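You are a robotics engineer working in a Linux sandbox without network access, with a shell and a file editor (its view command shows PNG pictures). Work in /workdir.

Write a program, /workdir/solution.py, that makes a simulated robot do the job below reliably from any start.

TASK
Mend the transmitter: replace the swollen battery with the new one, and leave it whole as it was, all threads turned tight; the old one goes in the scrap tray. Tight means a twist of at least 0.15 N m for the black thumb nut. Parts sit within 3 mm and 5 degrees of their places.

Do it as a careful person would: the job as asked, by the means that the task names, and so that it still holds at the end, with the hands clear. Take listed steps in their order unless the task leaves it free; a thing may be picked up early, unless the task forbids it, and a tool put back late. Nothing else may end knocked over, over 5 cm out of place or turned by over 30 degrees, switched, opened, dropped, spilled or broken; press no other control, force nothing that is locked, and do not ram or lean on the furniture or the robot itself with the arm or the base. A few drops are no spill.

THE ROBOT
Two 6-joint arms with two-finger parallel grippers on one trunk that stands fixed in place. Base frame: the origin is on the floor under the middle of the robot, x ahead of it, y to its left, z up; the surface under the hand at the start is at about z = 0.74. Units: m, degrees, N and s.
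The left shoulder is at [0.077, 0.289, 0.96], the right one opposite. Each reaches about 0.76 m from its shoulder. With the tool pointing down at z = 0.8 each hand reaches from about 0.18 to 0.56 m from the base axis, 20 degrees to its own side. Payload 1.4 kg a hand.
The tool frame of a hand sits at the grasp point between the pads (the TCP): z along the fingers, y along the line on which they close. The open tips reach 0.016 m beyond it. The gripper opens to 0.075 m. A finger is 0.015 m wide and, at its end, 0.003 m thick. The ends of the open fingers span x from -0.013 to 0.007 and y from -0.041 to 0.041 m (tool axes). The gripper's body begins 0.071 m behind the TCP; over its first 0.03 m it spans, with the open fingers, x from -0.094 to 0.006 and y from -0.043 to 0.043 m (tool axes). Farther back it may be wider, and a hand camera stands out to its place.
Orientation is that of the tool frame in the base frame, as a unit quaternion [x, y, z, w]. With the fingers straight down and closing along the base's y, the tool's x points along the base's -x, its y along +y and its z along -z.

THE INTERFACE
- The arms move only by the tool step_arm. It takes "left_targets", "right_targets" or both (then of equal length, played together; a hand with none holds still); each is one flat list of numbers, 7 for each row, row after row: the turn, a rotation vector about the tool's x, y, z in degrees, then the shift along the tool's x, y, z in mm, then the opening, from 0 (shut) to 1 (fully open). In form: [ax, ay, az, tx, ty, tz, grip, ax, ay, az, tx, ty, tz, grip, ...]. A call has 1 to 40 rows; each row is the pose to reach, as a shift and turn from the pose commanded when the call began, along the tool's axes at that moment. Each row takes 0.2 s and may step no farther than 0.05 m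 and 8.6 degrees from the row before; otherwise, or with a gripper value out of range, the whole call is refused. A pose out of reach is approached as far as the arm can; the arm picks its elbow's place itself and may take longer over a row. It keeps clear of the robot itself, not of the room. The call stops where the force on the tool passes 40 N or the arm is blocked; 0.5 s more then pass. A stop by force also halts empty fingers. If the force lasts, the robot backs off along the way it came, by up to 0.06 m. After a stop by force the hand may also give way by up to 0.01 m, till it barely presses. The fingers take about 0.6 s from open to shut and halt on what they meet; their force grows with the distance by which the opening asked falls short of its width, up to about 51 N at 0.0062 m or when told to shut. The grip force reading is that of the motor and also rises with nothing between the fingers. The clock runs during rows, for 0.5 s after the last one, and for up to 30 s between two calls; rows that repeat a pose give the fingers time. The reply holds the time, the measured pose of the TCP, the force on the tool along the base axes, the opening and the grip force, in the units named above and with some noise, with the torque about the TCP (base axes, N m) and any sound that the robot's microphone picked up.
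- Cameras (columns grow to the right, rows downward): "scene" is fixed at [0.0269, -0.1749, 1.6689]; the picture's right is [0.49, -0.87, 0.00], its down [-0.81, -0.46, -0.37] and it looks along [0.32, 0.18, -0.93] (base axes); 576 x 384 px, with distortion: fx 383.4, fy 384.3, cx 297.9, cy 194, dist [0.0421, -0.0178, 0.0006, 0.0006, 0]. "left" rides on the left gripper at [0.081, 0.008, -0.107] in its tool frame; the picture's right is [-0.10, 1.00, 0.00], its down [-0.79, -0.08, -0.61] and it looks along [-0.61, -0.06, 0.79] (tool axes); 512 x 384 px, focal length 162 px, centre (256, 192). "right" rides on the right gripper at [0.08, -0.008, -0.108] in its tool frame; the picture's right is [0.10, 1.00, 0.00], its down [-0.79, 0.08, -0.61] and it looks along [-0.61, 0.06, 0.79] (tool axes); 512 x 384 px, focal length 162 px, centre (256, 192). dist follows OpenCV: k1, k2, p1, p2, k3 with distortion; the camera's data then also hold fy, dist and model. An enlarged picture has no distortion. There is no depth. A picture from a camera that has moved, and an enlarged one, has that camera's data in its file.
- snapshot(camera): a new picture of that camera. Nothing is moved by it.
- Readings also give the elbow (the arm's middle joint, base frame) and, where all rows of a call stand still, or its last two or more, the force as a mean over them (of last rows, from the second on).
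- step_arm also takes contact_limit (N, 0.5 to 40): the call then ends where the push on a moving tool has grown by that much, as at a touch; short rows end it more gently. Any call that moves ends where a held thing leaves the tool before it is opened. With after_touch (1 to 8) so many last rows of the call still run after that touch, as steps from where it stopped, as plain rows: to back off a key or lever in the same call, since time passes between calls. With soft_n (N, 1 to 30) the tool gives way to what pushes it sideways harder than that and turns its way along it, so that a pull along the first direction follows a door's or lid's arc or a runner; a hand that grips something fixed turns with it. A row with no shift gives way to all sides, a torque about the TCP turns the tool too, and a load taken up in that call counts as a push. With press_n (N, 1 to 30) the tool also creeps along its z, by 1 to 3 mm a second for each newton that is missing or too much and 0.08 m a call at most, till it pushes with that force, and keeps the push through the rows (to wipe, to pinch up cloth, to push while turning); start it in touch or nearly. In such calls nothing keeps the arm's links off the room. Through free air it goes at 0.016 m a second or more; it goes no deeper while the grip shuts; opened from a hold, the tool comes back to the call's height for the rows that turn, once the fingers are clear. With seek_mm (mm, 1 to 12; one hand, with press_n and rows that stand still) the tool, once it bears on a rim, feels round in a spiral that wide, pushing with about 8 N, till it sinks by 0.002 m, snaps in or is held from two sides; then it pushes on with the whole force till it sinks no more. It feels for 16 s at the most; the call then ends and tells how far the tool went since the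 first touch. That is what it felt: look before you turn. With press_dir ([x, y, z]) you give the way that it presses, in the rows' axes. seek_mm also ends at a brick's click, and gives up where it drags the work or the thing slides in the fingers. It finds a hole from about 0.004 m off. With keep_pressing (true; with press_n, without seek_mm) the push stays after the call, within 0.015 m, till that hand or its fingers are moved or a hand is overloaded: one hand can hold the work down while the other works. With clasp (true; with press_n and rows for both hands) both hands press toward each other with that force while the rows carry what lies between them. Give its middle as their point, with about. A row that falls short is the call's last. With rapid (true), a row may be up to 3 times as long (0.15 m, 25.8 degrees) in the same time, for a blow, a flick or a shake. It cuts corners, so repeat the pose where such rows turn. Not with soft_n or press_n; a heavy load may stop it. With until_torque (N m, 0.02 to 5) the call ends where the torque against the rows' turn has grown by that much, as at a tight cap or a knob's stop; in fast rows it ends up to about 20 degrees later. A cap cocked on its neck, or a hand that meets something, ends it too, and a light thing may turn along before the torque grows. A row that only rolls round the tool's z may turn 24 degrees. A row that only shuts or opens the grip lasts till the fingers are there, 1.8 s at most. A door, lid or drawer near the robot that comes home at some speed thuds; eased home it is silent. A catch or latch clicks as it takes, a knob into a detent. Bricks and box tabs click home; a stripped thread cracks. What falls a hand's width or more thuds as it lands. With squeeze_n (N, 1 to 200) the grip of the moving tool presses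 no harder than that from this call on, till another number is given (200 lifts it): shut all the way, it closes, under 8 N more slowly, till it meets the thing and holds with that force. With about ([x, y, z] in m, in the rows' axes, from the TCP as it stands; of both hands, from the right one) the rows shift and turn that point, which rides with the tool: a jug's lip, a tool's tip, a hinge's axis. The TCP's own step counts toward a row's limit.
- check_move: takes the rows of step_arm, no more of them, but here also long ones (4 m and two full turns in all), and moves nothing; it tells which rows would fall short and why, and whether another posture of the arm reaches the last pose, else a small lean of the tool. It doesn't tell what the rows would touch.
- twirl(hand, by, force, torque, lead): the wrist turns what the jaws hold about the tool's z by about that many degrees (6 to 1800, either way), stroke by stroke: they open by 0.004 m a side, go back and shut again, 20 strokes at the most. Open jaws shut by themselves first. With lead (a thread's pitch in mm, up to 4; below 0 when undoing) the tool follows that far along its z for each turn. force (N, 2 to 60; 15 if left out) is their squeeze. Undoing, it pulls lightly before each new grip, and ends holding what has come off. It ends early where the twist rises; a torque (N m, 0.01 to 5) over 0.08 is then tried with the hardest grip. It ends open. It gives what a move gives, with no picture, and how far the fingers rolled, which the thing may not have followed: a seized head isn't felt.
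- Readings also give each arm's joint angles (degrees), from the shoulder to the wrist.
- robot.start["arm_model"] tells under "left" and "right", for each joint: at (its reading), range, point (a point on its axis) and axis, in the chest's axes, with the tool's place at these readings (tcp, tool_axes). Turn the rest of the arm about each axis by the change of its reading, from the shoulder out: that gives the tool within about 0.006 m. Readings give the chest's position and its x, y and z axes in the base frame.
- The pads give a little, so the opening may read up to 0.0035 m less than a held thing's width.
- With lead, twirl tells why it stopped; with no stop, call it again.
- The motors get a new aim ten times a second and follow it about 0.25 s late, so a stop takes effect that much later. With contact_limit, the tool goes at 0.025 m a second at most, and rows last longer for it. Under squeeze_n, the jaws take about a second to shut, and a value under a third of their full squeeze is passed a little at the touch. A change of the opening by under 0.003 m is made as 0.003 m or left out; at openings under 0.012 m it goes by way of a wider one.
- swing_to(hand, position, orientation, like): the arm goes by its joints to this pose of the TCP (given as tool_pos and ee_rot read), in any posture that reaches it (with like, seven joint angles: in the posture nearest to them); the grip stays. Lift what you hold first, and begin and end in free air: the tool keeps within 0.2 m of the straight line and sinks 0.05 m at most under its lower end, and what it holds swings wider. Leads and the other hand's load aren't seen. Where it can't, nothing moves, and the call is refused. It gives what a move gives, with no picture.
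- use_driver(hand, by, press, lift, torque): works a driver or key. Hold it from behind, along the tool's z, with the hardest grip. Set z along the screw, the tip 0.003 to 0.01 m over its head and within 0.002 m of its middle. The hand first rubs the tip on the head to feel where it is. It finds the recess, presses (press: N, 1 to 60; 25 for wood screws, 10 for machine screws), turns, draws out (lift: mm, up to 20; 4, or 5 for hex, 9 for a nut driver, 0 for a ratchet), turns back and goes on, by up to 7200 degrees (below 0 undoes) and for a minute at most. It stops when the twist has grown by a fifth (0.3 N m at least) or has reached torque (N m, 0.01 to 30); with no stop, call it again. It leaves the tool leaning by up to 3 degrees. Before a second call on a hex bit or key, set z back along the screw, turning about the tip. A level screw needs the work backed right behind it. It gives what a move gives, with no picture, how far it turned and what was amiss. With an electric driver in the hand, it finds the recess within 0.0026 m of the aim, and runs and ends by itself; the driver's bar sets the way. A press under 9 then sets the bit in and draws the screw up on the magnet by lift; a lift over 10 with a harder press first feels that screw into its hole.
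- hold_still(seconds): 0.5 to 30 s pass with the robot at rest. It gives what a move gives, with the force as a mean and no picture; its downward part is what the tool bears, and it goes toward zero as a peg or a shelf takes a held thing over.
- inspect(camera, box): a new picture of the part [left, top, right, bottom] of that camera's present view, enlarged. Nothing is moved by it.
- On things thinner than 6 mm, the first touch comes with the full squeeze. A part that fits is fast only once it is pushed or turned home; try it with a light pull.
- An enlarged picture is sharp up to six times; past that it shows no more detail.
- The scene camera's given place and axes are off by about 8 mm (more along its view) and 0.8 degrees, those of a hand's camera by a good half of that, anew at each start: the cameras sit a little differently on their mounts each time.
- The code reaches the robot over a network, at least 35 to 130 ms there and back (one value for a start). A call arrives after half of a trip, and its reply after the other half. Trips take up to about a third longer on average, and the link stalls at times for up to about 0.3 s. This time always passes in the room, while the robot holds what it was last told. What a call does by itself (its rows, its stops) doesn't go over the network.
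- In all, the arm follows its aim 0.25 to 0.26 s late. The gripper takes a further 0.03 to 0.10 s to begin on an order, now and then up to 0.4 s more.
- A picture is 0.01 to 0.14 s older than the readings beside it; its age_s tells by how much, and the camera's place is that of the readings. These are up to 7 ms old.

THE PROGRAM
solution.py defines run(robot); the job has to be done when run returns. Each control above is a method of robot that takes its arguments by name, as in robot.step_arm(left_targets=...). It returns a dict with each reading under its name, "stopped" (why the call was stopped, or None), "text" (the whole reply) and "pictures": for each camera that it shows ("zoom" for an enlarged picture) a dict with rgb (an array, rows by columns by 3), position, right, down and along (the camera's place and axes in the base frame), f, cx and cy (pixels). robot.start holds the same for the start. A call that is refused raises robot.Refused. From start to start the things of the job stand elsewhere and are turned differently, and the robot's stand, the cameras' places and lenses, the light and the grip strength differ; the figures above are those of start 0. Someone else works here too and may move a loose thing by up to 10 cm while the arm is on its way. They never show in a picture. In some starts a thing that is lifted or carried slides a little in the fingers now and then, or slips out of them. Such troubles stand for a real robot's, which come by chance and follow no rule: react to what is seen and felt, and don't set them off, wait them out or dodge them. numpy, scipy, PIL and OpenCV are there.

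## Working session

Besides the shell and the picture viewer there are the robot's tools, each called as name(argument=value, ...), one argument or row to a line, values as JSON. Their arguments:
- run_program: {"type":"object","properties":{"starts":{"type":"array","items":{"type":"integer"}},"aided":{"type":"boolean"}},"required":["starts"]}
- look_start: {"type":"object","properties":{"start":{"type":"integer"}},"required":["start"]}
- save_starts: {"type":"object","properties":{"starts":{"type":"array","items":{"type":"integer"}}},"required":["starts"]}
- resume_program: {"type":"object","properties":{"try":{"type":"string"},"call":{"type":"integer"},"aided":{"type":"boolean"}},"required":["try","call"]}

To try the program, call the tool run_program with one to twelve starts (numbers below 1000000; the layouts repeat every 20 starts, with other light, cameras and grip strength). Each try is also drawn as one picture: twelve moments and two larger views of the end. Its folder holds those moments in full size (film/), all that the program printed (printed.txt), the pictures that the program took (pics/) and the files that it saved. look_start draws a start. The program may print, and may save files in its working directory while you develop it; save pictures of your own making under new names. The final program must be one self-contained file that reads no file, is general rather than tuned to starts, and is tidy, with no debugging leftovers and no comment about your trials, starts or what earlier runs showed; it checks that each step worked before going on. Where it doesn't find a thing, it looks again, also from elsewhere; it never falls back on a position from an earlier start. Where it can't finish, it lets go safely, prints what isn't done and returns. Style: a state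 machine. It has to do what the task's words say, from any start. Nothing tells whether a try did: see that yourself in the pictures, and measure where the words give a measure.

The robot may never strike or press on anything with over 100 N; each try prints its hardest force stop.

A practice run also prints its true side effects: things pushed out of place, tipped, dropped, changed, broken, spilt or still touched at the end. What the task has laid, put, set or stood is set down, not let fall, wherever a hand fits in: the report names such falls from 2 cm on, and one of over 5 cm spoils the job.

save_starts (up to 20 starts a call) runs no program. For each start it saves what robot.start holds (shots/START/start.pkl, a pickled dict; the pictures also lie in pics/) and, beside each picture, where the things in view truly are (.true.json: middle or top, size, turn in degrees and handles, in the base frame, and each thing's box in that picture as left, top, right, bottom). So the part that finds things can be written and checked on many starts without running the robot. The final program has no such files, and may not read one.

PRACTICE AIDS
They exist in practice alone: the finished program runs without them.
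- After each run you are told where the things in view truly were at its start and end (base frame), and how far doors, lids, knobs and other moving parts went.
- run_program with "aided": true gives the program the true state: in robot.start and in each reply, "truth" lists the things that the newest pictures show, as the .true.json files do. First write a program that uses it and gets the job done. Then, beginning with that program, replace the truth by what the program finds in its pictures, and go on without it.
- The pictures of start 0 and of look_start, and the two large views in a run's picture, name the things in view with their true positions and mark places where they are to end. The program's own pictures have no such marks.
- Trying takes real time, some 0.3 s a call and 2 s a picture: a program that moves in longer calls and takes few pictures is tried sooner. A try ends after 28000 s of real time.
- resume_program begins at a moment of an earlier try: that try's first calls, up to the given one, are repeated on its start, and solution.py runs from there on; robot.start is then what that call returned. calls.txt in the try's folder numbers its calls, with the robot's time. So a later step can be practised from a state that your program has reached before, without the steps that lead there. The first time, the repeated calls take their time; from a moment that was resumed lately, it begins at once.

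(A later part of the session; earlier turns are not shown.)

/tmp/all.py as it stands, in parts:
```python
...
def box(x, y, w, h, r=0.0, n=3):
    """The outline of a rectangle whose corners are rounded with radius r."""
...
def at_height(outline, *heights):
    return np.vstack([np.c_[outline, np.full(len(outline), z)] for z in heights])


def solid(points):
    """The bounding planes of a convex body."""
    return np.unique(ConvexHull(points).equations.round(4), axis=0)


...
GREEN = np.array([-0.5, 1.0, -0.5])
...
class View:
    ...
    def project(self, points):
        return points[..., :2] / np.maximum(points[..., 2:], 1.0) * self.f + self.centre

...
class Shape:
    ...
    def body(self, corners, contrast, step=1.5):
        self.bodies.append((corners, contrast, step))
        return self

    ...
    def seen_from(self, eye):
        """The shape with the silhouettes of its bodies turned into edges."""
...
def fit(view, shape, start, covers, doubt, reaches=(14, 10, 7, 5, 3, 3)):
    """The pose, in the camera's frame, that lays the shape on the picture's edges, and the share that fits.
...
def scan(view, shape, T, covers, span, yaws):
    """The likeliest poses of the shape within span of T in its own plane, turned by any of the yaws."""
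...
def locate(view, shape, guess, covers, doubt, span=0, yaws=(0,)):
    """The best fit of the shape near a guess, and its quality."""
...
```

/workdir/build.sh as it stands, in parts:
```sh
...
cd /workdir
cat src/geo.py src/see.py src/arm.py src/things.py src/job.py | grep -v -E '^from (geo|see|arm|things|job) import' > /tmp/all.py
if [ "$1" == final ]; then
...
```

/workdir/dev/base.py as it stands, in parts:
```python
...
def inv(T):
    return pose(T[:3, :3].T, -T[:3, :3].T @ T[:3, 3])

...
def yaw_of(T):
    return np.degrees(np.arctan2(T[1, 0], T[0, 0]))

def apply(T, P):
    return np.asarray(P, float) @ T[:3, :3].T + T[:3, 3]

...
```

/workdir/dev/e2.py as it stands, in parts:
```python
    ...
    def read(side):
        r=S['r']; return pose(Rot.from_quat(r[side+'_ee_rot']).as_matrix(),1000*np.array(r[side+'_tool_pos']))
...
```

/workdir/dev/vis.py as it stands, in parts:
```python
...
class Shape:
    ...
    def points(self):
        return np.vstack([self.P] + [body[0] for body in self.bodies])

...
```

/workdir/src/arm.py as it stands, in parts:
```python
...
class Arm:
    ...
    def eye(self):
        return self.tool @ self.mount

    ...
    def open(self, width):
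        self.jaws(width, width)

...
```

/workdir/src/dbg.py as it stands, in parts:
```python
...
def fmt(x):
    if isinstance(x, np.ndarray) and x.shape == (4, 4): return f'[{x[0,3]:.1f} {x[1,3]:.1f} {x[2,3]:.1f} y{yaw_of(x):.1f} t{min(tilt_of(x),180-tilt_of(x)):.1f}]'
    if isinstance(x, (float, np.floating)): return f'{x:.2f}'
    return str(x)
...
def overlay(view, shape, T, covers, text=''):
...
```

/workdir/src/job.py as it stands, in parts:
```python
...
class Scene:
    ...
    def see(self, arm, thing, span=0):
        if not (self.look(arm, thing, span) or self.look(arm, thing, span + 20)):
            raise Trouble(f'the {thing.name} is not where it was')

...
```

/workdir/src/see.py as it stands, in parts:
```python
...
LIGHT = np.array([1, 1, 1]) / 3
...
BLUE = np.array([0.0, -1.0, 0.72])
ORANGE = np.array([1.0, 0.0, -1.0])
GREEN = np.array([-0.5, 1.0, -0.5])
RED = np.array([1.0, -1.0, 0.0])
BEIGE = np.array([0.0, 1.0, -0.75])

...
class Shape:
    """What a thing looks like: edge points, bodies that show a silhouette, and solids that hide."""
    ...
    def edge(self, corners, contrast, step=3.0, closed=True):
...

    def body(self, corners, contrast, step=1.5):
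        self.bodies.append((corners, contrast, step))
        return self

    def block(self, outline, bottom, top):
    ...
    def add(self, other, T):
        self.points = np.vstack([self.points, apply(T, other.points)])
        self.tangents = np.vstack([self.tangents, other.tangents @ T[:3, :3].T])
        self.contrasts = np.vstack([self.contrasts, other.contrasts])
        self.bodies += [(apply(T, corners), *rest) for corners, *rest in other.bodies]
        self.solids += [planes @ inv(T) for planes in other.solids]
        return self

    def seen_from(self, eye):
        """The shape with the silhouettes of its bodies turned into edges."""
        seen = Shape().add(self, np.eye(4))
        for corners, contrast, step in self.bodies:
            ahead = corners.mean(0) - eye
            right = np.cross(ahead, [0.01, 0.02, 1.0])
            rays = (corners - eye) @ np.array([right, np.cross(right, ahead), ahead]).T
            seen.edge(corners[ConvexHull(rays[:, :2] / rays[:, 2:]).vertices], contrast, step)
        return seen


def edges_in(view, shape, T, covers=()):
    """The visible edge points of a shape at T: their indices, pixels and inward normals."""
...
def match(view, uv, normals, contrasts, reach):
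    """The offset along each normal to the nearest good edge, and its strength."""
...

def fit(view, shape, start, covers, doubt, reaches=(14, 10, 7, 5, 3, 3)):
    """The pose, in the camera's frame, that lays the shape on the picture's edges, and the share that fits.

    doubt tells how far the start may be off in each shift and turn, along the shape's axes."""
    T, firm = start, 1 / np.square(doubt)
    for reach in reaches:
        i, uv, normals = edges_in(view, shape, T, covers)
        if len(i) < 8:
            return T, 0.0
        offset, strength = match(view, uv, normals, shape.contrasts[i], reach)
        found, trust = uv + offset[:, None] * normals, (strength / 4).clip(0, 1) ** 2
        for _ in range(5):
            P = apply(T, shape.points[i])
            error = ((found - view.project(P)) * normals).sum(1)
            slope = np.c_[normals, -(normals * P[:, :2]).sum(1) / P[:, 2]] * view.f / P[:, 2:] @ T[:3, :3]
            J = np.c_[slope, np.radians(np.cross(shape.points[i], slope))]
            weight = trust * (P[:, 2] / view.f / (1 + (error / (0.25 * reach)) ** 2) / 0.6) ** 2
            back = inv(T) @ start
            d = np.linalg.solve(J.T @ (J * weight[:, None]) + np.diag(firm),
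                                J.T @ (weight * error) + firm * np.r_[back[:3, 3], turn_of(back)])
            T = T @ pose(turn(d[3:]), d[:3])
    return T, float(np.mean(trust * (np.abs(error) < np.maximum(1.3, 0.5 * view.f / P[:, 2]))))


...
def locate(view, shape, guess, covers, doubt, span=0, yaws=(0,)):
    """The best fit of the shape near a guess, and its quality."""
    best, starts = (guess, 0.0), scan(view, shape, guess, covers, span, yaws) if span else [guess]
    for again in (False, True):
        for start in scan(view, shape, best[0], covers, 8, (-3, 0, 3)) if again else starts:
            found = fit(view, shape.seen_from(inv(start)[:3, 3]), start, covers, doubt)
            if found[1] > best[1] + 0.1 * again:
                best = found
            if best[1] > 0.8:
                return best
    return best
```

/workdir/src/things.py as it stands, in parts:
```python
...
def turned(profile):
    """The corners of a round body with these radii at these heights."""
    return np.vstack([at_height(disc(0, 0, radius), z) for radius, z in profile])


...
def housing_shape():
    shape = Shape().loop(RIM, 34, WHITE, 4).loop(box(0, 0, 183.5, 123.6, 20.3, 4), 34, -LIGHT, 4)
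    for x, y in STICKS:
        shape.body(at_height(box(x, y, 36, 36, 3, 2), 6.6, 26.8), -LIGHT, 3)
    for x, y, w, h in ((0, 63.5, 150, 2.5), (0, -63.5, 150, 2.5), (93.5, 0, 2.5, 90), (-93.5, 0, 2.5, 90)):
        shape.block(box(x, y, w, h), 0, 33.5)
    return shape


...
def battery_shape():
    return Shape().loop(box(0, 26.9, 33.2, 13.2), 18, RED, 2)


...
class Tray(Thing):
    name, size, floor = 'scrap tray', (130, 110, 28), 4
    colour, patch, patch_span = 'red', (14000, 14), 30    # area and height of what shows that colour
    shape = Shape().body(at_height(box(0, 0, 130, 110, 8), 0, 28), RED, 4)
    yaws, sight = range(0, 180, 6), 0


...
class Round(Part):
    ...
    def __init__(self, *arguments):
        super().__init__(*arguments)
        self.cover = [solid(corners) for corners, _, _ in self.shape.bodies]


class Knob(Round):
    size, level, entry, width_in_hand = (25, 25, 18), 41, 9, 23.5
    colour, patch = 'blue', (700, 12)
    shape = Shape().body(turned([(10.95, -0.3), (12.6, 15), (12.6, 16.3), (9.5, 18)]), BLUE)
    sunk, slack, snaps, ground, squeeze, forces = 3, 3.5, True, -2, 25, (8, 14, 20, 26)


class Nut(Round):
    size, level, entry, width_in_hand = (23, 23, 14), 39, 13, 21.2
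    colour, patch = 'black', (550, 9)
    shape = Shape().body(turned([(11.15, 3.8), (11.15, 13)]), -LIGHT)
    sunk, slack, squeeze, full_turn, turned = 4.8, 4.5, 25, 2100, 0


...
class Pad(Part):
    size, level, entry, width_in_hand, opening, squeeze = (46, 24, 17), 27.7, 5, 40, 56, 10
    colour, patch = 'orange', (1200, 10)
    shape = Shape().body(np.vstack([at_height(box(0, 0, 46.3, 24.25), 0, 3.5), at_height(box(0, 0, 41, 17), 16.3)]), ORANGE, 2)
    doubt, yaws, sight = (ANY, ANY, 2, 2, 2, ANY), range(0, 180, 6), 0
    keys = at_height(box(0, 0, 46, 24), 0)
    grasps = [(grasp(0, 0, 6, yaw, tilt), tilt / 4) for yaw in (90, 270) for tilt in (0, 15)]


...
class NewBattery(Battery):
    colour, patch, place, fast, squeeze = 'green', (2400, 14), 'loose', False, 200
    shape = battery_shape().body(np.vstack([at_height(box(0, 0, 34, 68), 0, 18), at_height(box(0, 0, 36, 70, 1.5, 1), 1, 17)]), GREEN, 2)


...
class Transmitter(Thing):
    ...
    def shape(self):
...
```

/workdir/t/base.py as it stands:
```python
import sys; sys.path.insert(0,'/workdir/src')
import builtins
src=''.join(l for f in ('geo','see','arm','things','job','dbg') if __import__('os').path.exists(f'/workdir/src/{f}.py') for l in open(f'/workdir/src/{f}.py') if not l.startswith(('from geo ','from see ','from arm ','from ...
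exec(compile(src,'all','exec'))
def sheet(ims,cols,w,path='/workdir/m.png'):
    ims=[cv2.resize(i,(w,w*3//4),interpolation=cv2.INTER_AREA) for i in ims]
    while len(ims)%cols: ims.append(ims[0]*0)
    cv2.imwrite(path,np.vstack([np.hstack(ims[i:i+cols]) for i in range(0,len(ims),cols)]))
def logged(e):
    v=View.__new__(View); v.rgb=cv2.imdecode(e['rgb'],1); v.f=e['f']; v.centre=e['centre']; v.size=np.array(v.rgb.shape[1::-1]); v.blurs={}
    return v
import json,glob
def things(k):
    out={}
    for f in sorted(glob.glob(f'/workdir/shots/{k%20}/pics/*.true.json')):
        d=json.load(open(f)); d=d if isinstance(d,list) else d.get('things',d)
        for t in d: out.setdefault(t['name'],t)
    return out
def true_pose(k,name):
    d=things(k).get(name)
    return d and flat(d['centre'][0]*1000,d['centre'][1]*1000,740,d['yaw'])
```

View /workdir/m.png

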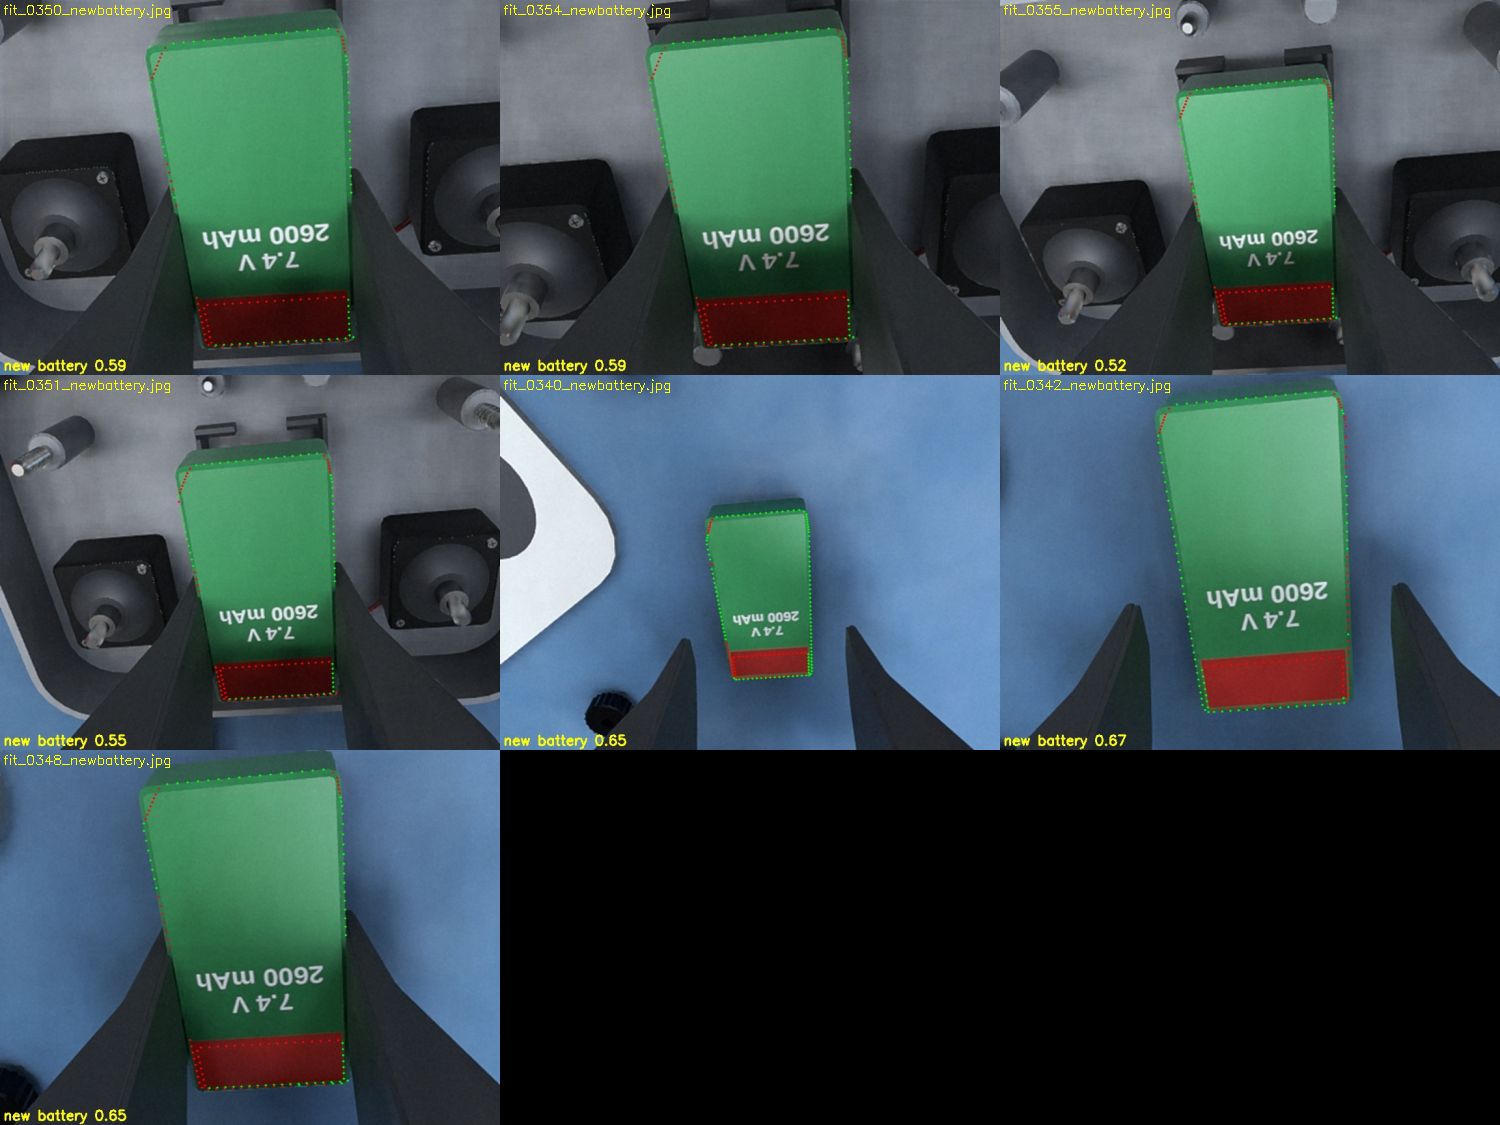

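```bash
cd /workdir && cat > t/t10.py <<'P'
exec(open('/workdir/t/base.py').read())
L = pickle.load(open('/workdir/runs/024_start8/log.pkl','rb'))
b = Transmitter()
for e in L:
    if e['call'] in (315, 340):
        v = logged(e); th = b.new
        for S in scan(v, th.shape, e['guess'], e['covers'], 30, (0,-6,6)):
            print(e['call'], 'start', fmt(inv(e['guess']) @ S), v.size, v.f)
            for reaches in ((14,10,7,5,3,3), (10,7,5,3,3), (7,5,3,3)):
                T, q = fit(v, th.shape.seen_from(inv(S)[:3,3]), S, e['covers'], th.doubt, reaches)
                print('    ', reaches, fmt(inv(e['guess']) @ T), q)
# quality statistics over the run
import collections
Q = collections.defaultdict(list)
for d in glob.glob('/workdir/runs/024*'):
    for e in pickle.load(open(d + '/log.pkl','rb')): Q[e['name']].append(e['quality'])
for k, q in Q.items(): print(k, len(q), np.histogram(q, [0,.3,.5,.6,.7,.8,.9,1.01])[0])
P
python3 t/t10.py
```

```text
315 start [3.0 3.0 0.0 y-0.0 t0.0] [512 384] 450.0
     (14, 10, 7, 5, 3, 3) [3.5 2.3 0.8 y-0.9 t7.7] 0.6166169877620836
     (10, 7, 5, 3, 3) [3.5 2.1 1.0 y-0.9 t7.9] 0.6047713456977724
     (7, 5, 3, 3) [3.1 -0.4 1.1 y0.3 t0.6] 0.8922985075145689
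315 start [2.7 3.3 0.0 y6.0 t0.0] [512 384] 450.0
     (14, 10, 7, 5, 3, 3) [3.5 2.3 0.7 y-0.9 t7.7] 0.6047243933114126
     (10, 7, 5, 3, 3) [3.5 2.2 0.8 y-0.9 t7.7] 0.6104520327169416
     (7, 5, 3, 3) [2.8 2.6 0.1 y0.1 t7.2] 0.561102808462577
315 start [3.3 2.7 0.0 y-6.0 t0.0] [512 384] 450.0
     (14, 10, 7, 5, 3, 3) [3.6 2.5 0.3 y-0.8 t7.3] 0.6104398740794389
     (10, 7, 5, 3, 3) [3.7 3.1 -0.8 y-0.7 t6.3] 0.5871101300579663
     (7, 5, 3, 3) [3.7 3.1 -0.8 y-0.7 t6.3] 0.5869007022406978
340 start [0.0 3.0 0.0 y0.0 t0.0] [512 384] 450.0
     (14, 10, 7, 5, 3, 3) [0.4 2.5 -0.9 y-0.2 t7.4] 0.6530497518320718
     (10, 7, 5, 3, 3) [0.5 2.5 -1.0 y-0.2 t7.4] 0.6823942871604392
     (7, 5, 3, 3) [1.0 2.6 -1.1 y-1.2 t7.3] 0.6352987800884073
340 start [-0.3 3.0 0.0 y6.0 t0.0] [512 384] 450.0
     (14, 10, 7, 5, 3, 3) [1.0 2.5 -1.0 y-1.1 t7.3] 0.6411827090146343
     (10, 7, 5, 3, 3) [0.4 2.6 -1.1 y-0.2 t7.3] 0.6589656749318719
     (7, 5, 3, 3) [0.4 2.5 -0.8 y-0.1 t7.5] 0.6472525074601543
340 start [3.3 2.7 0.0 y-6.0 t0.0] [512 384] 450.0
     (14, 10, 7, 5, 3, 3) [0.4 2.6 -1.0 y-0.1 t7.4] 0.6472907919303319
     (10, 7, 5, 3, 3) [1.0 2.7 -1.3 y-1.1 t7.0] 0.6411811760872458
     (7, 5, 3, 3) [1.0 2.8 -1.5 y-1.2 t6.9] 0.6294157234880057
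transmitter 715 [  3   2   0   0   2  34 674]
new battery 117 [ 2  4  7  7  8 28 61]
scrap tray 28 [ 0  0  0  1  6  7 14]
stick knob 137 [ 0  0  1 26 43 31 36]
thumb nut 211 [  7   0   0   3   4  20 177]
face plate 81 [ 0  0  0  0  0  0 81]
screen board 75 [ 0  0  0  0  0  9 66]
swollen battery 35 [ 0  0  0  0  3 25  7]
track 686 [  8   6   6   7   3  44 612]
```

```bash
cd /workdir && cat > t/t11.py <<'P'
exec(open('/workdir/t/base.py').read())
b = Transmitter()
E = [(d[-8:], e) for d in sorted(glob.glob('/workdir/runs/024*')) for e in pickle.load(open(d + '/log.pkl','rb')) if e['name'] == 'new battery']
corners = np.vstack([at_height(box(0, 0, 34, 68), 0, 18), at_height(box(0, 0, 36, 70, 1.5, 1), 1, 17)])
res = {}
for name, w in (('old', GREEN), ('leaf', np.array([-.65, .75, -.65])), ('leaf2', np.array([-.6, .8, -.6]))):
    shape = battery_shape().body(corners, w, 2); out = []
    for d, e in E:
        v = logged(e)
        T, q = locate(v, shape, e['guess'] if np.linalg.norm((inv(e['guess']) @ e['T'])[:3,3]) < 15 and abs(yaw_of(inv(e['guess']) @ e['T'])) < 10 else e['T'], e['covers'], b.new.doubt, 16)
        out.append((q, T))
    res[name] = out
    print(name, np.histogram([q for q, _ in out], [0,.3,.5,.6,.7,.8,.9,1.01])[0])
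for i, (d, e) in enumerate(E):
    if min(res[k][i][0] for k in ('leaf', 'leaf2')) < 0.8: print(d, e['call'], round(e['quality'], 2), [(round(res[k][i][0], 2), fmt(inv(e['T']) @ res[k][i][1])) for k in res])
P
python3 t/t11.py | cut -c1-190
cat > t/t12.py <<'P'
exec(open('/workdir/t/base.py').read())
import sys
fs = [f"{d}/fit_{e['call']:04d}_{e['name'].replace(' ', '')}.jpg" for d in sorted(glob.glob('/workdir/runs/' + sys.argv[1] + '*')) for e in pickle.load(open(d + '/log.pkl','rb')) if e['name'] == sys.argv[2] and float(sys.argv[3]) <= e['quality'] < float(sys.argv[4])]
print(len(fs)); fs = [fs[int(i)] for i in np.linspace(0, len(fs) - 1, min(12, len(fs)))]; print([f[14:-4] for f in fs])
sheet([cv2.imread(f) for f in fs], 4, 375)
P
python3 t/t12.py 024 'stick knob' 0 0.7
```

```text
old [ 1  4  8  5 11 25 63]
leaf [ 3  2  2  8 11 18 73]
leaf2 [ 3  2  2 10 11 22 67]
4_start0 335 0.87 [(0.87, '[-0.0 0.0 -0.0 y0.0 t0.0]'), (0.75, '[-0.0 0.0 -0.0 y-0.0 t0.1]'), (0.74, '[-0.0 0.0 -0.0 y-0.0 t0.1]')]
4_start1 334 0.88 [(0.89, '[0.0 -0.0 0.0 y-0.0 t0.0]'), (0.76, '[0.0 0.4 -0.2 y0.1 t0.2]'), (0.79, '[-0.0 0.1 -0.1 y0.0 t0.0]')]
4_start1 354 0.79 [(0.78, '[0.0 -0.0 0.0 y0.0 t0.0]'), (0.67, '[-0.3 -2.8 0.6 y0.6 t1.4]'), (0.68, '[-0.3 -2.8 0.6 y0.6 t1.4]')]
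_start13 8 0.77 [(0.77, '[-0.1 0.7 -0.6 y0.0 t0.2]'), (0.74, '[-0.0 0.3 -0.3 y0.0 t0.2]'), (0.74, '[-0.1 0.9 -0.8 y-0.1 t0.3]')]
_start13 302 0.89 [(0.89, '[-0.0 -0.0 0.0 y-0.0 t0.0]'), (0.79, '[-0.0 0.1 -0.1 y0.0 t0.1]'), (0.8, '[-0.1 0.1 -0.0 y0.1 t0.1]')]
_start13 331 0.76 [(0.77, '[0.0 0.0 -0.0 y0.0 t0.0]'), (0.64, '[0.0 -0.0 -0.0 y0.0 t0.1]'), (0.65, '[0.1 -0.3 0.1 y-0.1 t0.1]')]
_start13 350 0.79 [(0.78, '[0.0 -0.0 0.0 y-0.0 t0.0]'), (0.59, '[-0.3 -2.9 0.6 y0.6 t2.4]'), (0.64, '[-0.1 -2.8 0.6 y0.3 t2.4]')]
_start14 6 0.3 [(0.31, '[1.8 -6.3 4.3 y1.3 t1.6]'), (0.27, '[-2.0 -13.2 1.5 y3.8 t2.8]'), (0.27, '[-2.1 -12.5 1.5 y4.3 t3.8]')]
_start14 6 0.36 [(0.36, '[-0.1 0.3 -0.2 y-0.1 t0.1]'), (0.28, '[4.7 -8.9 1.2 y-2.3 t2.2]'), (0.22, '[-2.9 -6.8 -0.6 y-0.5 t1.2]')]
_start14 6 0.27 [(0.27, '[0.0 -0.0 0.0 y-0.0 t0.1]'), (0.26, '[-4.8 -6.7 -4.1 y1.0 t1.9]'), (0.25, '[-6.4 -3.4 -6.9 y-0.9 t2.2]')]
_start14 359 0.89 [(0.88, '[0.0 -0.0 0.0 y0.0 t0.0]'), (0.76, '[0.1 1.4 -0.6 y0.2 t0.2]'), (0.77, '[0.1 1.2 -0.5 y0.1 t0.2]')]
_start18 345 0.79 [(0.79, '[-0.0 0.0 -0.0 y0.0 t0.1]'), (0.79, '[-0.4 -1.2 1.8 y-0.0 t0.6]'), (0.76, '[-0.1 -0.0 0.1 y0.0 t0.3]')]
_start19 13 0.44 [(0.47, '[-0.1 0.1 0.0 y0.2 t0.5]'), (0.49, '[0.2 -0.1 0.1 y-0.0 t0.8]'), (0.44, '[0.2 -0.1 0.1 y0.1 t0.8]')]
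_start19 13 0.48 [(0.48, '[0.0 0.1 0.0 y0.1 t0.5]'), (0.48, '[0.4 -0.1 0.0 y-0.1 t0.6]'), (0.46, '[0.3 -0.1 0.1 y-0.0 t0.7]')]
_start19 361 0.82 [(0.82, '[0.0 -0.0 -0.0 y-0.0 t0.0]'), (0.79, '[-0.0 0.1 -0.1 y0.0 t0.2]'), (0.8, '[-0.1 0.1 -0.1 y0.1 t0.2]')]
_start19 377 0.76 [(0.77, '[0.0 0.0 -0.0 y0.0 t0.0]'), (0.76, '[-0.1 -0.4 0.3 y0.1 t0.4]'), (0.77, '[-0.1 -0.4 0.3 y0.1 t0.4]')]
4_start6 20 0.8 [(0.76, '[-0.5 3.0 -3.2 y-0.4 t1.9]'), (0.77, '[0.9 -1.8 2.1 y-0.1 t1.5]'), (0.74, '[0.7 -1.2 1.5 y-0.2 t1.5]')]
4_start6 406 0.91 [(0.9, '[-0.0 0.0 -0.0 y0.0 t0.0]'), (0.76, '[-0.0 0.2 -0.3 y0.1 t0.4]'), (0.78, '[-0.0 0.1 -0.2 y0.0 t0.2]')]
4_start6 429 0.76 [(0.75, '[0.0 -0.0 0.0 y0.0 t0.0]'), (0.77, '[0.0 -0.1 0.0 y0.0 t0.3]'), (0.77, '[-0.0 -0.1 0.1 y-0.0 t0.2]')]
4_start8 324 0.61 [(0.61, '[-0.0 -0.0 0.0 y0.0 t0.0]'), (0.68, '[-0.7 -0.1 0.0 y0.8 t1.7]'), (0.67, '[-0.2 -0.2 0.1 y-0.0 t0.7]')]
4_start8 327 0.58 [(0.58, '[-0.0 0.0 -0.0 y0.0 t0.0]'), (0.62, '[-0.1 0.1 -0.0 y-0.0 t0.2]'), (0.63, '[-0.1 -0.2 0.3 y-0.1 t0.3]')]
4_start8 328 0.53 [(0.54, '[0.0 -0.0 0.1 y0.0 t0.2]'), (0.58, '[-0.3 -0.0 -0.1 y0.7 t0.8]'), (0.58, '[-0.0 -0.1 0.1 y-0.1 t0.1]')]
4_start8 331 0.6 [(0.6, '[0.0 0.0 -0.0 y0.0 t0.1]'), (0.97, '[-0.8 -3.3 1.5 y1.2 t6.2]'), (0.67, '[-0.2 -0.1 0.0 y-0.0 t0.7]')]
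4_start8 332 0.61 [(0.55, '[0.2 0.1 -0.2 y-0.1 t0.8]'), (0.99, '[0.7 -3.3 1.5 y-0.5 t6.6]'), (0.68, '[1.4 -0.1 0.0 y-1.7 t3.2]')]
4_start8 350 0.59 [(0.58, '[0.0 0.0 -0.0 y0.0 t0.1]'), (0.68, '[0.4 -0.3 0.5 y-0.0 t1.0]'), (0.69, '[0.1 -0.3 0.7 y0.0 t0.2]')]
4_start8 351 0.55 [(0.53, '[-0.0 0.0 -0.1 y-0.0 t0.1]'), (0.7, '[0.0 -0.2 0.3 y0.0 t0.8]'), (0.68, '[0.2 -0.1 0.4 y0.0 t0.6]')]
4_start8 354 0.59 [(0.58, '[0.0 0.0 -0.0 y-0.0 t0.1]'), (0.69, '[0.1 -0.4 0.4 y0.1 t0.2]'), (0.69, '[0.0 -0.1 0.1 y0.0 t0.1]')]
4_start8 355 0.52 [(0.53, '[0.0 -0.0 0.0 y0.0 t0.0]'), (0.6, '[1.0 -0.1 0.0 y-1.5 t1.4]'), (0.6, '[1.1 0.0 -0.1 y-1.5 t1.5]')]
27
['024_start1/fit_0038_stickknob', '024_start1/fit_0847_stickknob', '024_start19/fit_0940_stickknob', '024_start19/fit_0974_stickknob', '024_start19/fit_1001_stickknob', '024_start19/fit_1164_stickknob', '024_start19/fit_1237_stickknob', '024_start19/fit_1274_stickknob', '024_start19/fit_1342_stickknob', '024_start19/fit_1410_stickknob', '024_start19/fit_1439_stickknob', '024_start19/fit_1542_stickknob']
```

View /workdir/m.png

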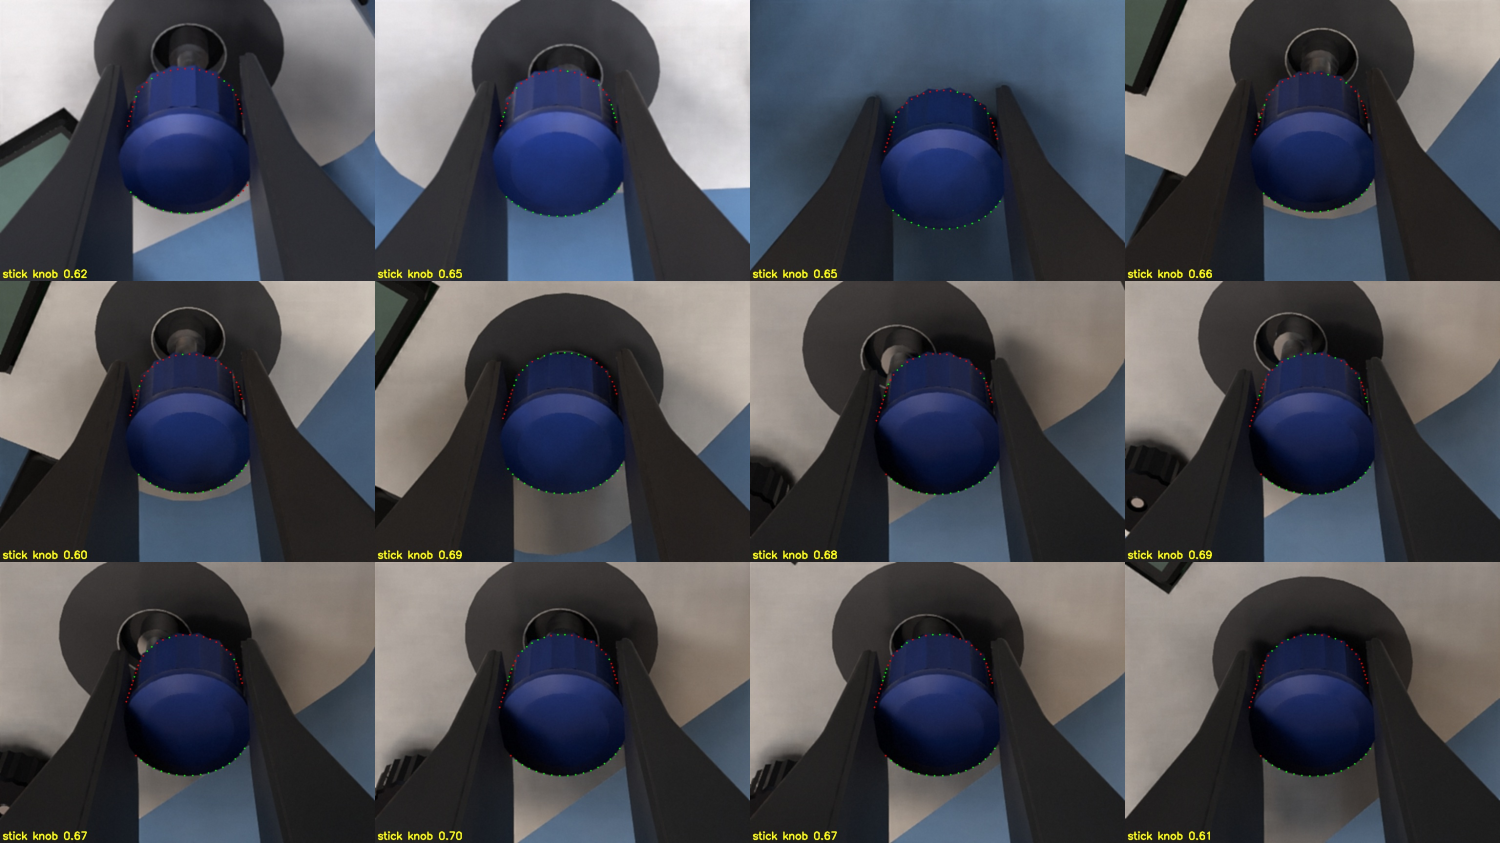

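```bash
cd /workdir && python3 - <<'P'
def sub(f, a, b, n=1):
    s = open(f).read()
    assert s.count(a) >= 1, (f, a)
    assert n == 0 or s.count(a) == n, (f, a, s.count(a))
    open(f, 'w').write(s.replace(a, b))
open('/workdir/t/sub.py','w').write('''def sub(f, a, b, n=1):
    s = open(f).read()
    assert s.count(a) >= 1, (f, a)
    assert n == 0 or s.count(a) == n, (f, a, s.count(a))
    open(f, 'w').write(s.replace(a, b))
G, S, A, J, T, D = ('/workdir/src/%s.py' % n for n in ('geo', 'see', 'arm', 'job', 'things', 'dbg'))
''')
S='src/see.py'
sub(S, '''    def body(self, corners, contrast, step=1.5):
        self.bodies.append((corners, contrast, step))
        return self
''', '''    def body(self, contrast, step, *pieces):
        """Add a body, given by the corners of its convex pieces."""
        self.bodies.append((contrast, step, pieces))
        return self
''')
sub(S, "self.bodies += [(apply(T, corners), *rest) for corners, *rest in other.bodies]", "self.bodies += [(contrast, step, [apply(T, piece) for piece in pieces]) for contrast, step, pieces in other.bodies]")
sub(S, '''        for corners, contrast, step in self.bodies:
            ahead = corners.mean(0) - eye
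            right = np.cross(ahead, [0.01, 0.02, 1.0])
            rays = (corners - eye) @ np.array([right, np.cross(right, ahead), ahead]).T
            seen.edge(corners[ConvexHull(rays[:, :2] / rays[:, 2:]).vertices], contrast, step)
        return seen
''', '''        for contrast, step, pieces in self.bodies:
            ahead = pieces[0].mean(0) - eye
            right = np.cross(ahead, [0.01, 0.02, 1.0])

            def image(points):
                rays = (points - eye) @ np.array([right, np.cross(right, ahead), ahead]).T
                return rays / rays[:, 2:]

            hulls = [ConvexHull(image(piece)[:, :2]) for piece in pieces]
            for piece, hull in zip(pieces, hulls):
                rim = Shape().edge(piece[hull.vertices], contrast, step)
                outer = np.all([(image(rim.points) @ other.equations.T).max(1) > -1e-6 for other in hulls], 0)
                rim.points, rim.tangents, rim.contrasts = rim.points[outer], rim.tangents[outer], rim.contrasts[outer]
                seen.add(rim, np.eye(4))
        return seen
''')
sub(S, '''            found = fit(view, shape.seen_from(inv(start)[:3, 3]), start, covers, doubt)
            if found[1] > best[1] + 0.1 * again:
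                best = found
            if best[1] > 0.8:
                return best
''', '''            for reaches in ((14, 10, 7, 5, 3, 3), (7, 5, 3, 3)):
                found = fit(view, shape.seen_from(inv(start)[:3, 3]), start, covers, doubt, reaches)
                if found[1] > best[1] + 0.1 * again:
                    best = found
                if best[1] > 0.8:
                    return best
''')
sub(S, "def fit(view, shape, start, covers, doubt, reaches=(14, 10, 7, 5, 3, 3)):", "def fit(view, shape, start, covers, doubt, reaches):")
sub(S, "GREEN = np.array([-0.5, 1.0, -0.5])\n", "GREEN = np.array([-0.5, 1.0, -0.5])\nLEAF = np.array([-0.6, 0.9, -0.6])\n")
T='src/things.py'
sub(T, "shape.body(at_height(box(x, y, 36, 36, 3, 2), 6.6, 26.8), -LIGHT, 3)", "shape.body(-LIGHT, 3, at_height(box(x, y, 36, 36, 3, 2), 6.6, 26.8))")
sub(T, "Shape().body(at_height(box(0, 0, 130, 110, 8), 0, 28), RED, 4)", "Shape().body(RED, 4, at_height(box(0, 0, 130, 110, 8), 0, 28))")
sub(T, "[solid(corners) for corners, _, _ in self.shape.bodies]", "[solid(piece) for piece in self.shape.bodies[0][2]]")
sub(T, "Shape().body(turned([(10.95, -0.3), (12.6, 15), (12.6, 16.3), (9.5, 18)]), BLUE)", "Shape().body(BLUE, 1.5, turned([(10.95, 0), (10.95, 14)]), turned([(12.6, 14), (12.6, 16.3), (9.5, 18)]))")
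sub(T, "Shape().body(turned([(11.15, 3.8), (11.15, 13)]), -LIGHT)", "Shape().body(-LIGHT, 1.5, turned([(11.15, 3.8), (11.15, 13)]))")
sub(T, "Shape().body(np.vstack([at_height(box(0, 0, 46.3, 24.25), 0, 3.5), at_height(box(0, 0, 41, 17), 16.3)]), ORANGE, 2)", "Shape().body(ORANGE, 2, at_height(box(0, 0, 46.3, 24.25), 0, 3.5), at_height(box(0, 0, 41, 17), 3.5, 16.3))")
sub(T, "battery_shape().body(np.vstack([at_height(box(0, 0, 34, 68), 0, 18), at_height(box(0, 0, 36, 70, 1.5, 1), 1, 17)]), GREEN, 2)", "battery_shape().body(LEAF, 2, np.vstack([at_height(box(0, 0, 34, 68), 0, 18), at_height(box(0, 0, 36, 70, 1.5, 1), 1, 17)]))")
P
cat > t/t13.py <<'P'
exec(open('/workdir/t/base.py').read())
from scipy.optimize import minimize
b = Transmitter()
E = [e for d in sorted(glob.glob('/workdir/runs/024*')) for e in pickle.load(open(d + '/log.pkl','rb')) if e['name'] == 'stick knob']
E = E[::3]
V = [logged(e) for e in E]
def shape(p): return Shape().body(BLUE, 1.5, turned([(p[0], 0), (p[0], p[1])]), turned([(p[2], p[1]), (p[2], p[3]), (p[4], 18)]))
def score(p, show=False):
    qs, rs, ds = [], [], []
    for e, v in zip(E, V):
        s = shape(p).seen_from(inv(e['T'])[:3, 3])
        T, q = fit(v, s, e['T'], e['covers'], (2, 2, 2, .3, .3, .1), (5, 3, 3))
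        i, uv, n = edges_in(v, s, T, e['covers']); off, st = match(v, uv, n, s.contrasts[i], 4)
        rs.append(np.mean(np.where(st > 2, np.minimum(np.abs(off * T[2, 3] / v.f), 0.8), 0.8))); qs.append(q); ds.append((inv(e['T']) @ T)[:3, 3])
    if show: print(np.round(p, 2).tolist(), np.mean(rs), np.histogram(qs, [0,.3,.5,.6,.7,.8,.9,1.01])[0], np.mean(ds, 0), np.std(ds, 0))
    return np.mean(rs)
p = np.array([10.95, 14, 12.6, 16.3, 9.5]); best = score(p, True)
for step in (0.8, 0.4, 0.2, 0.1):
    for k in range(5):
        for way in (1, -1):
            while True:
                q = p + way * step * np.eye(5)[k] * (0.5 if k in (0, 2) else 1)
                if q[1] > q[3] - 0.2: break
                s = score(q)
                if s < best - 1e-4: p, best = q, s
                else: break
    score(p, True)
P
time python3 t/t13.py
```

```text
[10.95, 14.0, 12.6, 16.3, 9.5] 0.2893583801185605 [ 0  0  4 16 18  6  2] [-0.  -0.   0.1] [0.1 0.1 0.1]
[11.35, 15.6, 12.6, 16.3, 9.5] 0.19919483888005293 [ 0  0  0  6 16 16  8] [-0. -0. -0.] [0.1 0.1 0.2]
[11.35, 15.6, 12.6, 16.3, 9.5] 0.19919483888005293 [ 0  0  0  6 16 16  8] [-0. -0. -0.] [0.1 0.1 0.2]
[11.35, 15.6, 12.6, 16.5, 9.5] 0.19872871690923827 [ 0  0  0  5 20 13  8] [-0.   0.  -0.2] [0.2 0.1 0.2]
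[11.35, 15.7, 12.5, 16.6, 9.5] 0.1933858074996577 [ 0  0  0  3 20 13 10] [ 0.   0.  -0.1] [0.1 0.1 0.2]
real	0m25.697s
user	0m25.362s
sys	0m0.424s
```

```bash
cd /workdir && cat > t/t14.py <<'P'
exec(open('/workdir/t/base.py').read())
E = [e for d in sorted(glob.glob('/workdir/runs/024*')) for e in pickle.load(open(d + '/log.pkl','rb')) if e['name'] == 'stick knob']
p = [11.35, 15.7, 12.5, 16.6, 9.5]
sh = Shape().body(BLUE, 1.5, turned([(p[0], 0), (p[0], p[1])]), turned([(p[2], p[1]), (p[2], p[3]), (p[4], 18)]))
ims = []
for e in E[2::23]:
    v = logged(e); s = sh.seen_from(inv(e['T'])[:3, 3])
    T, q = fit(v, s, e['T'], e['covers'], (2, 2, 2, .3, .3, .1), (5, 3, 3))
    c = v.project(apply(T, (0, 0, 9))); h = 20 * v.f / T[2, 3]
    v.rgb = (255 * (v.rgb / 255) ** 0.6).astype(np.uint8)
    im = overlay(v, sh, T, e['covers']); c = (c * 1.5).astype(int); h = int(h * 1.5)
    ims.append(im[max(0, c[1] - h * 3 // 4 - 10):c[1] + h * 3 // 4 + 10, max(0, c[0] - h - 13):c[0] + h + 13]); print(q)
sheet(ims, 3, 500)
P
python3 t/t14.py
```

```text
0.9785474810198519
0.9841269841269841
0.8040920804601251
0.9577365693307742
0.7262968439814489
0.7110923071294774
```

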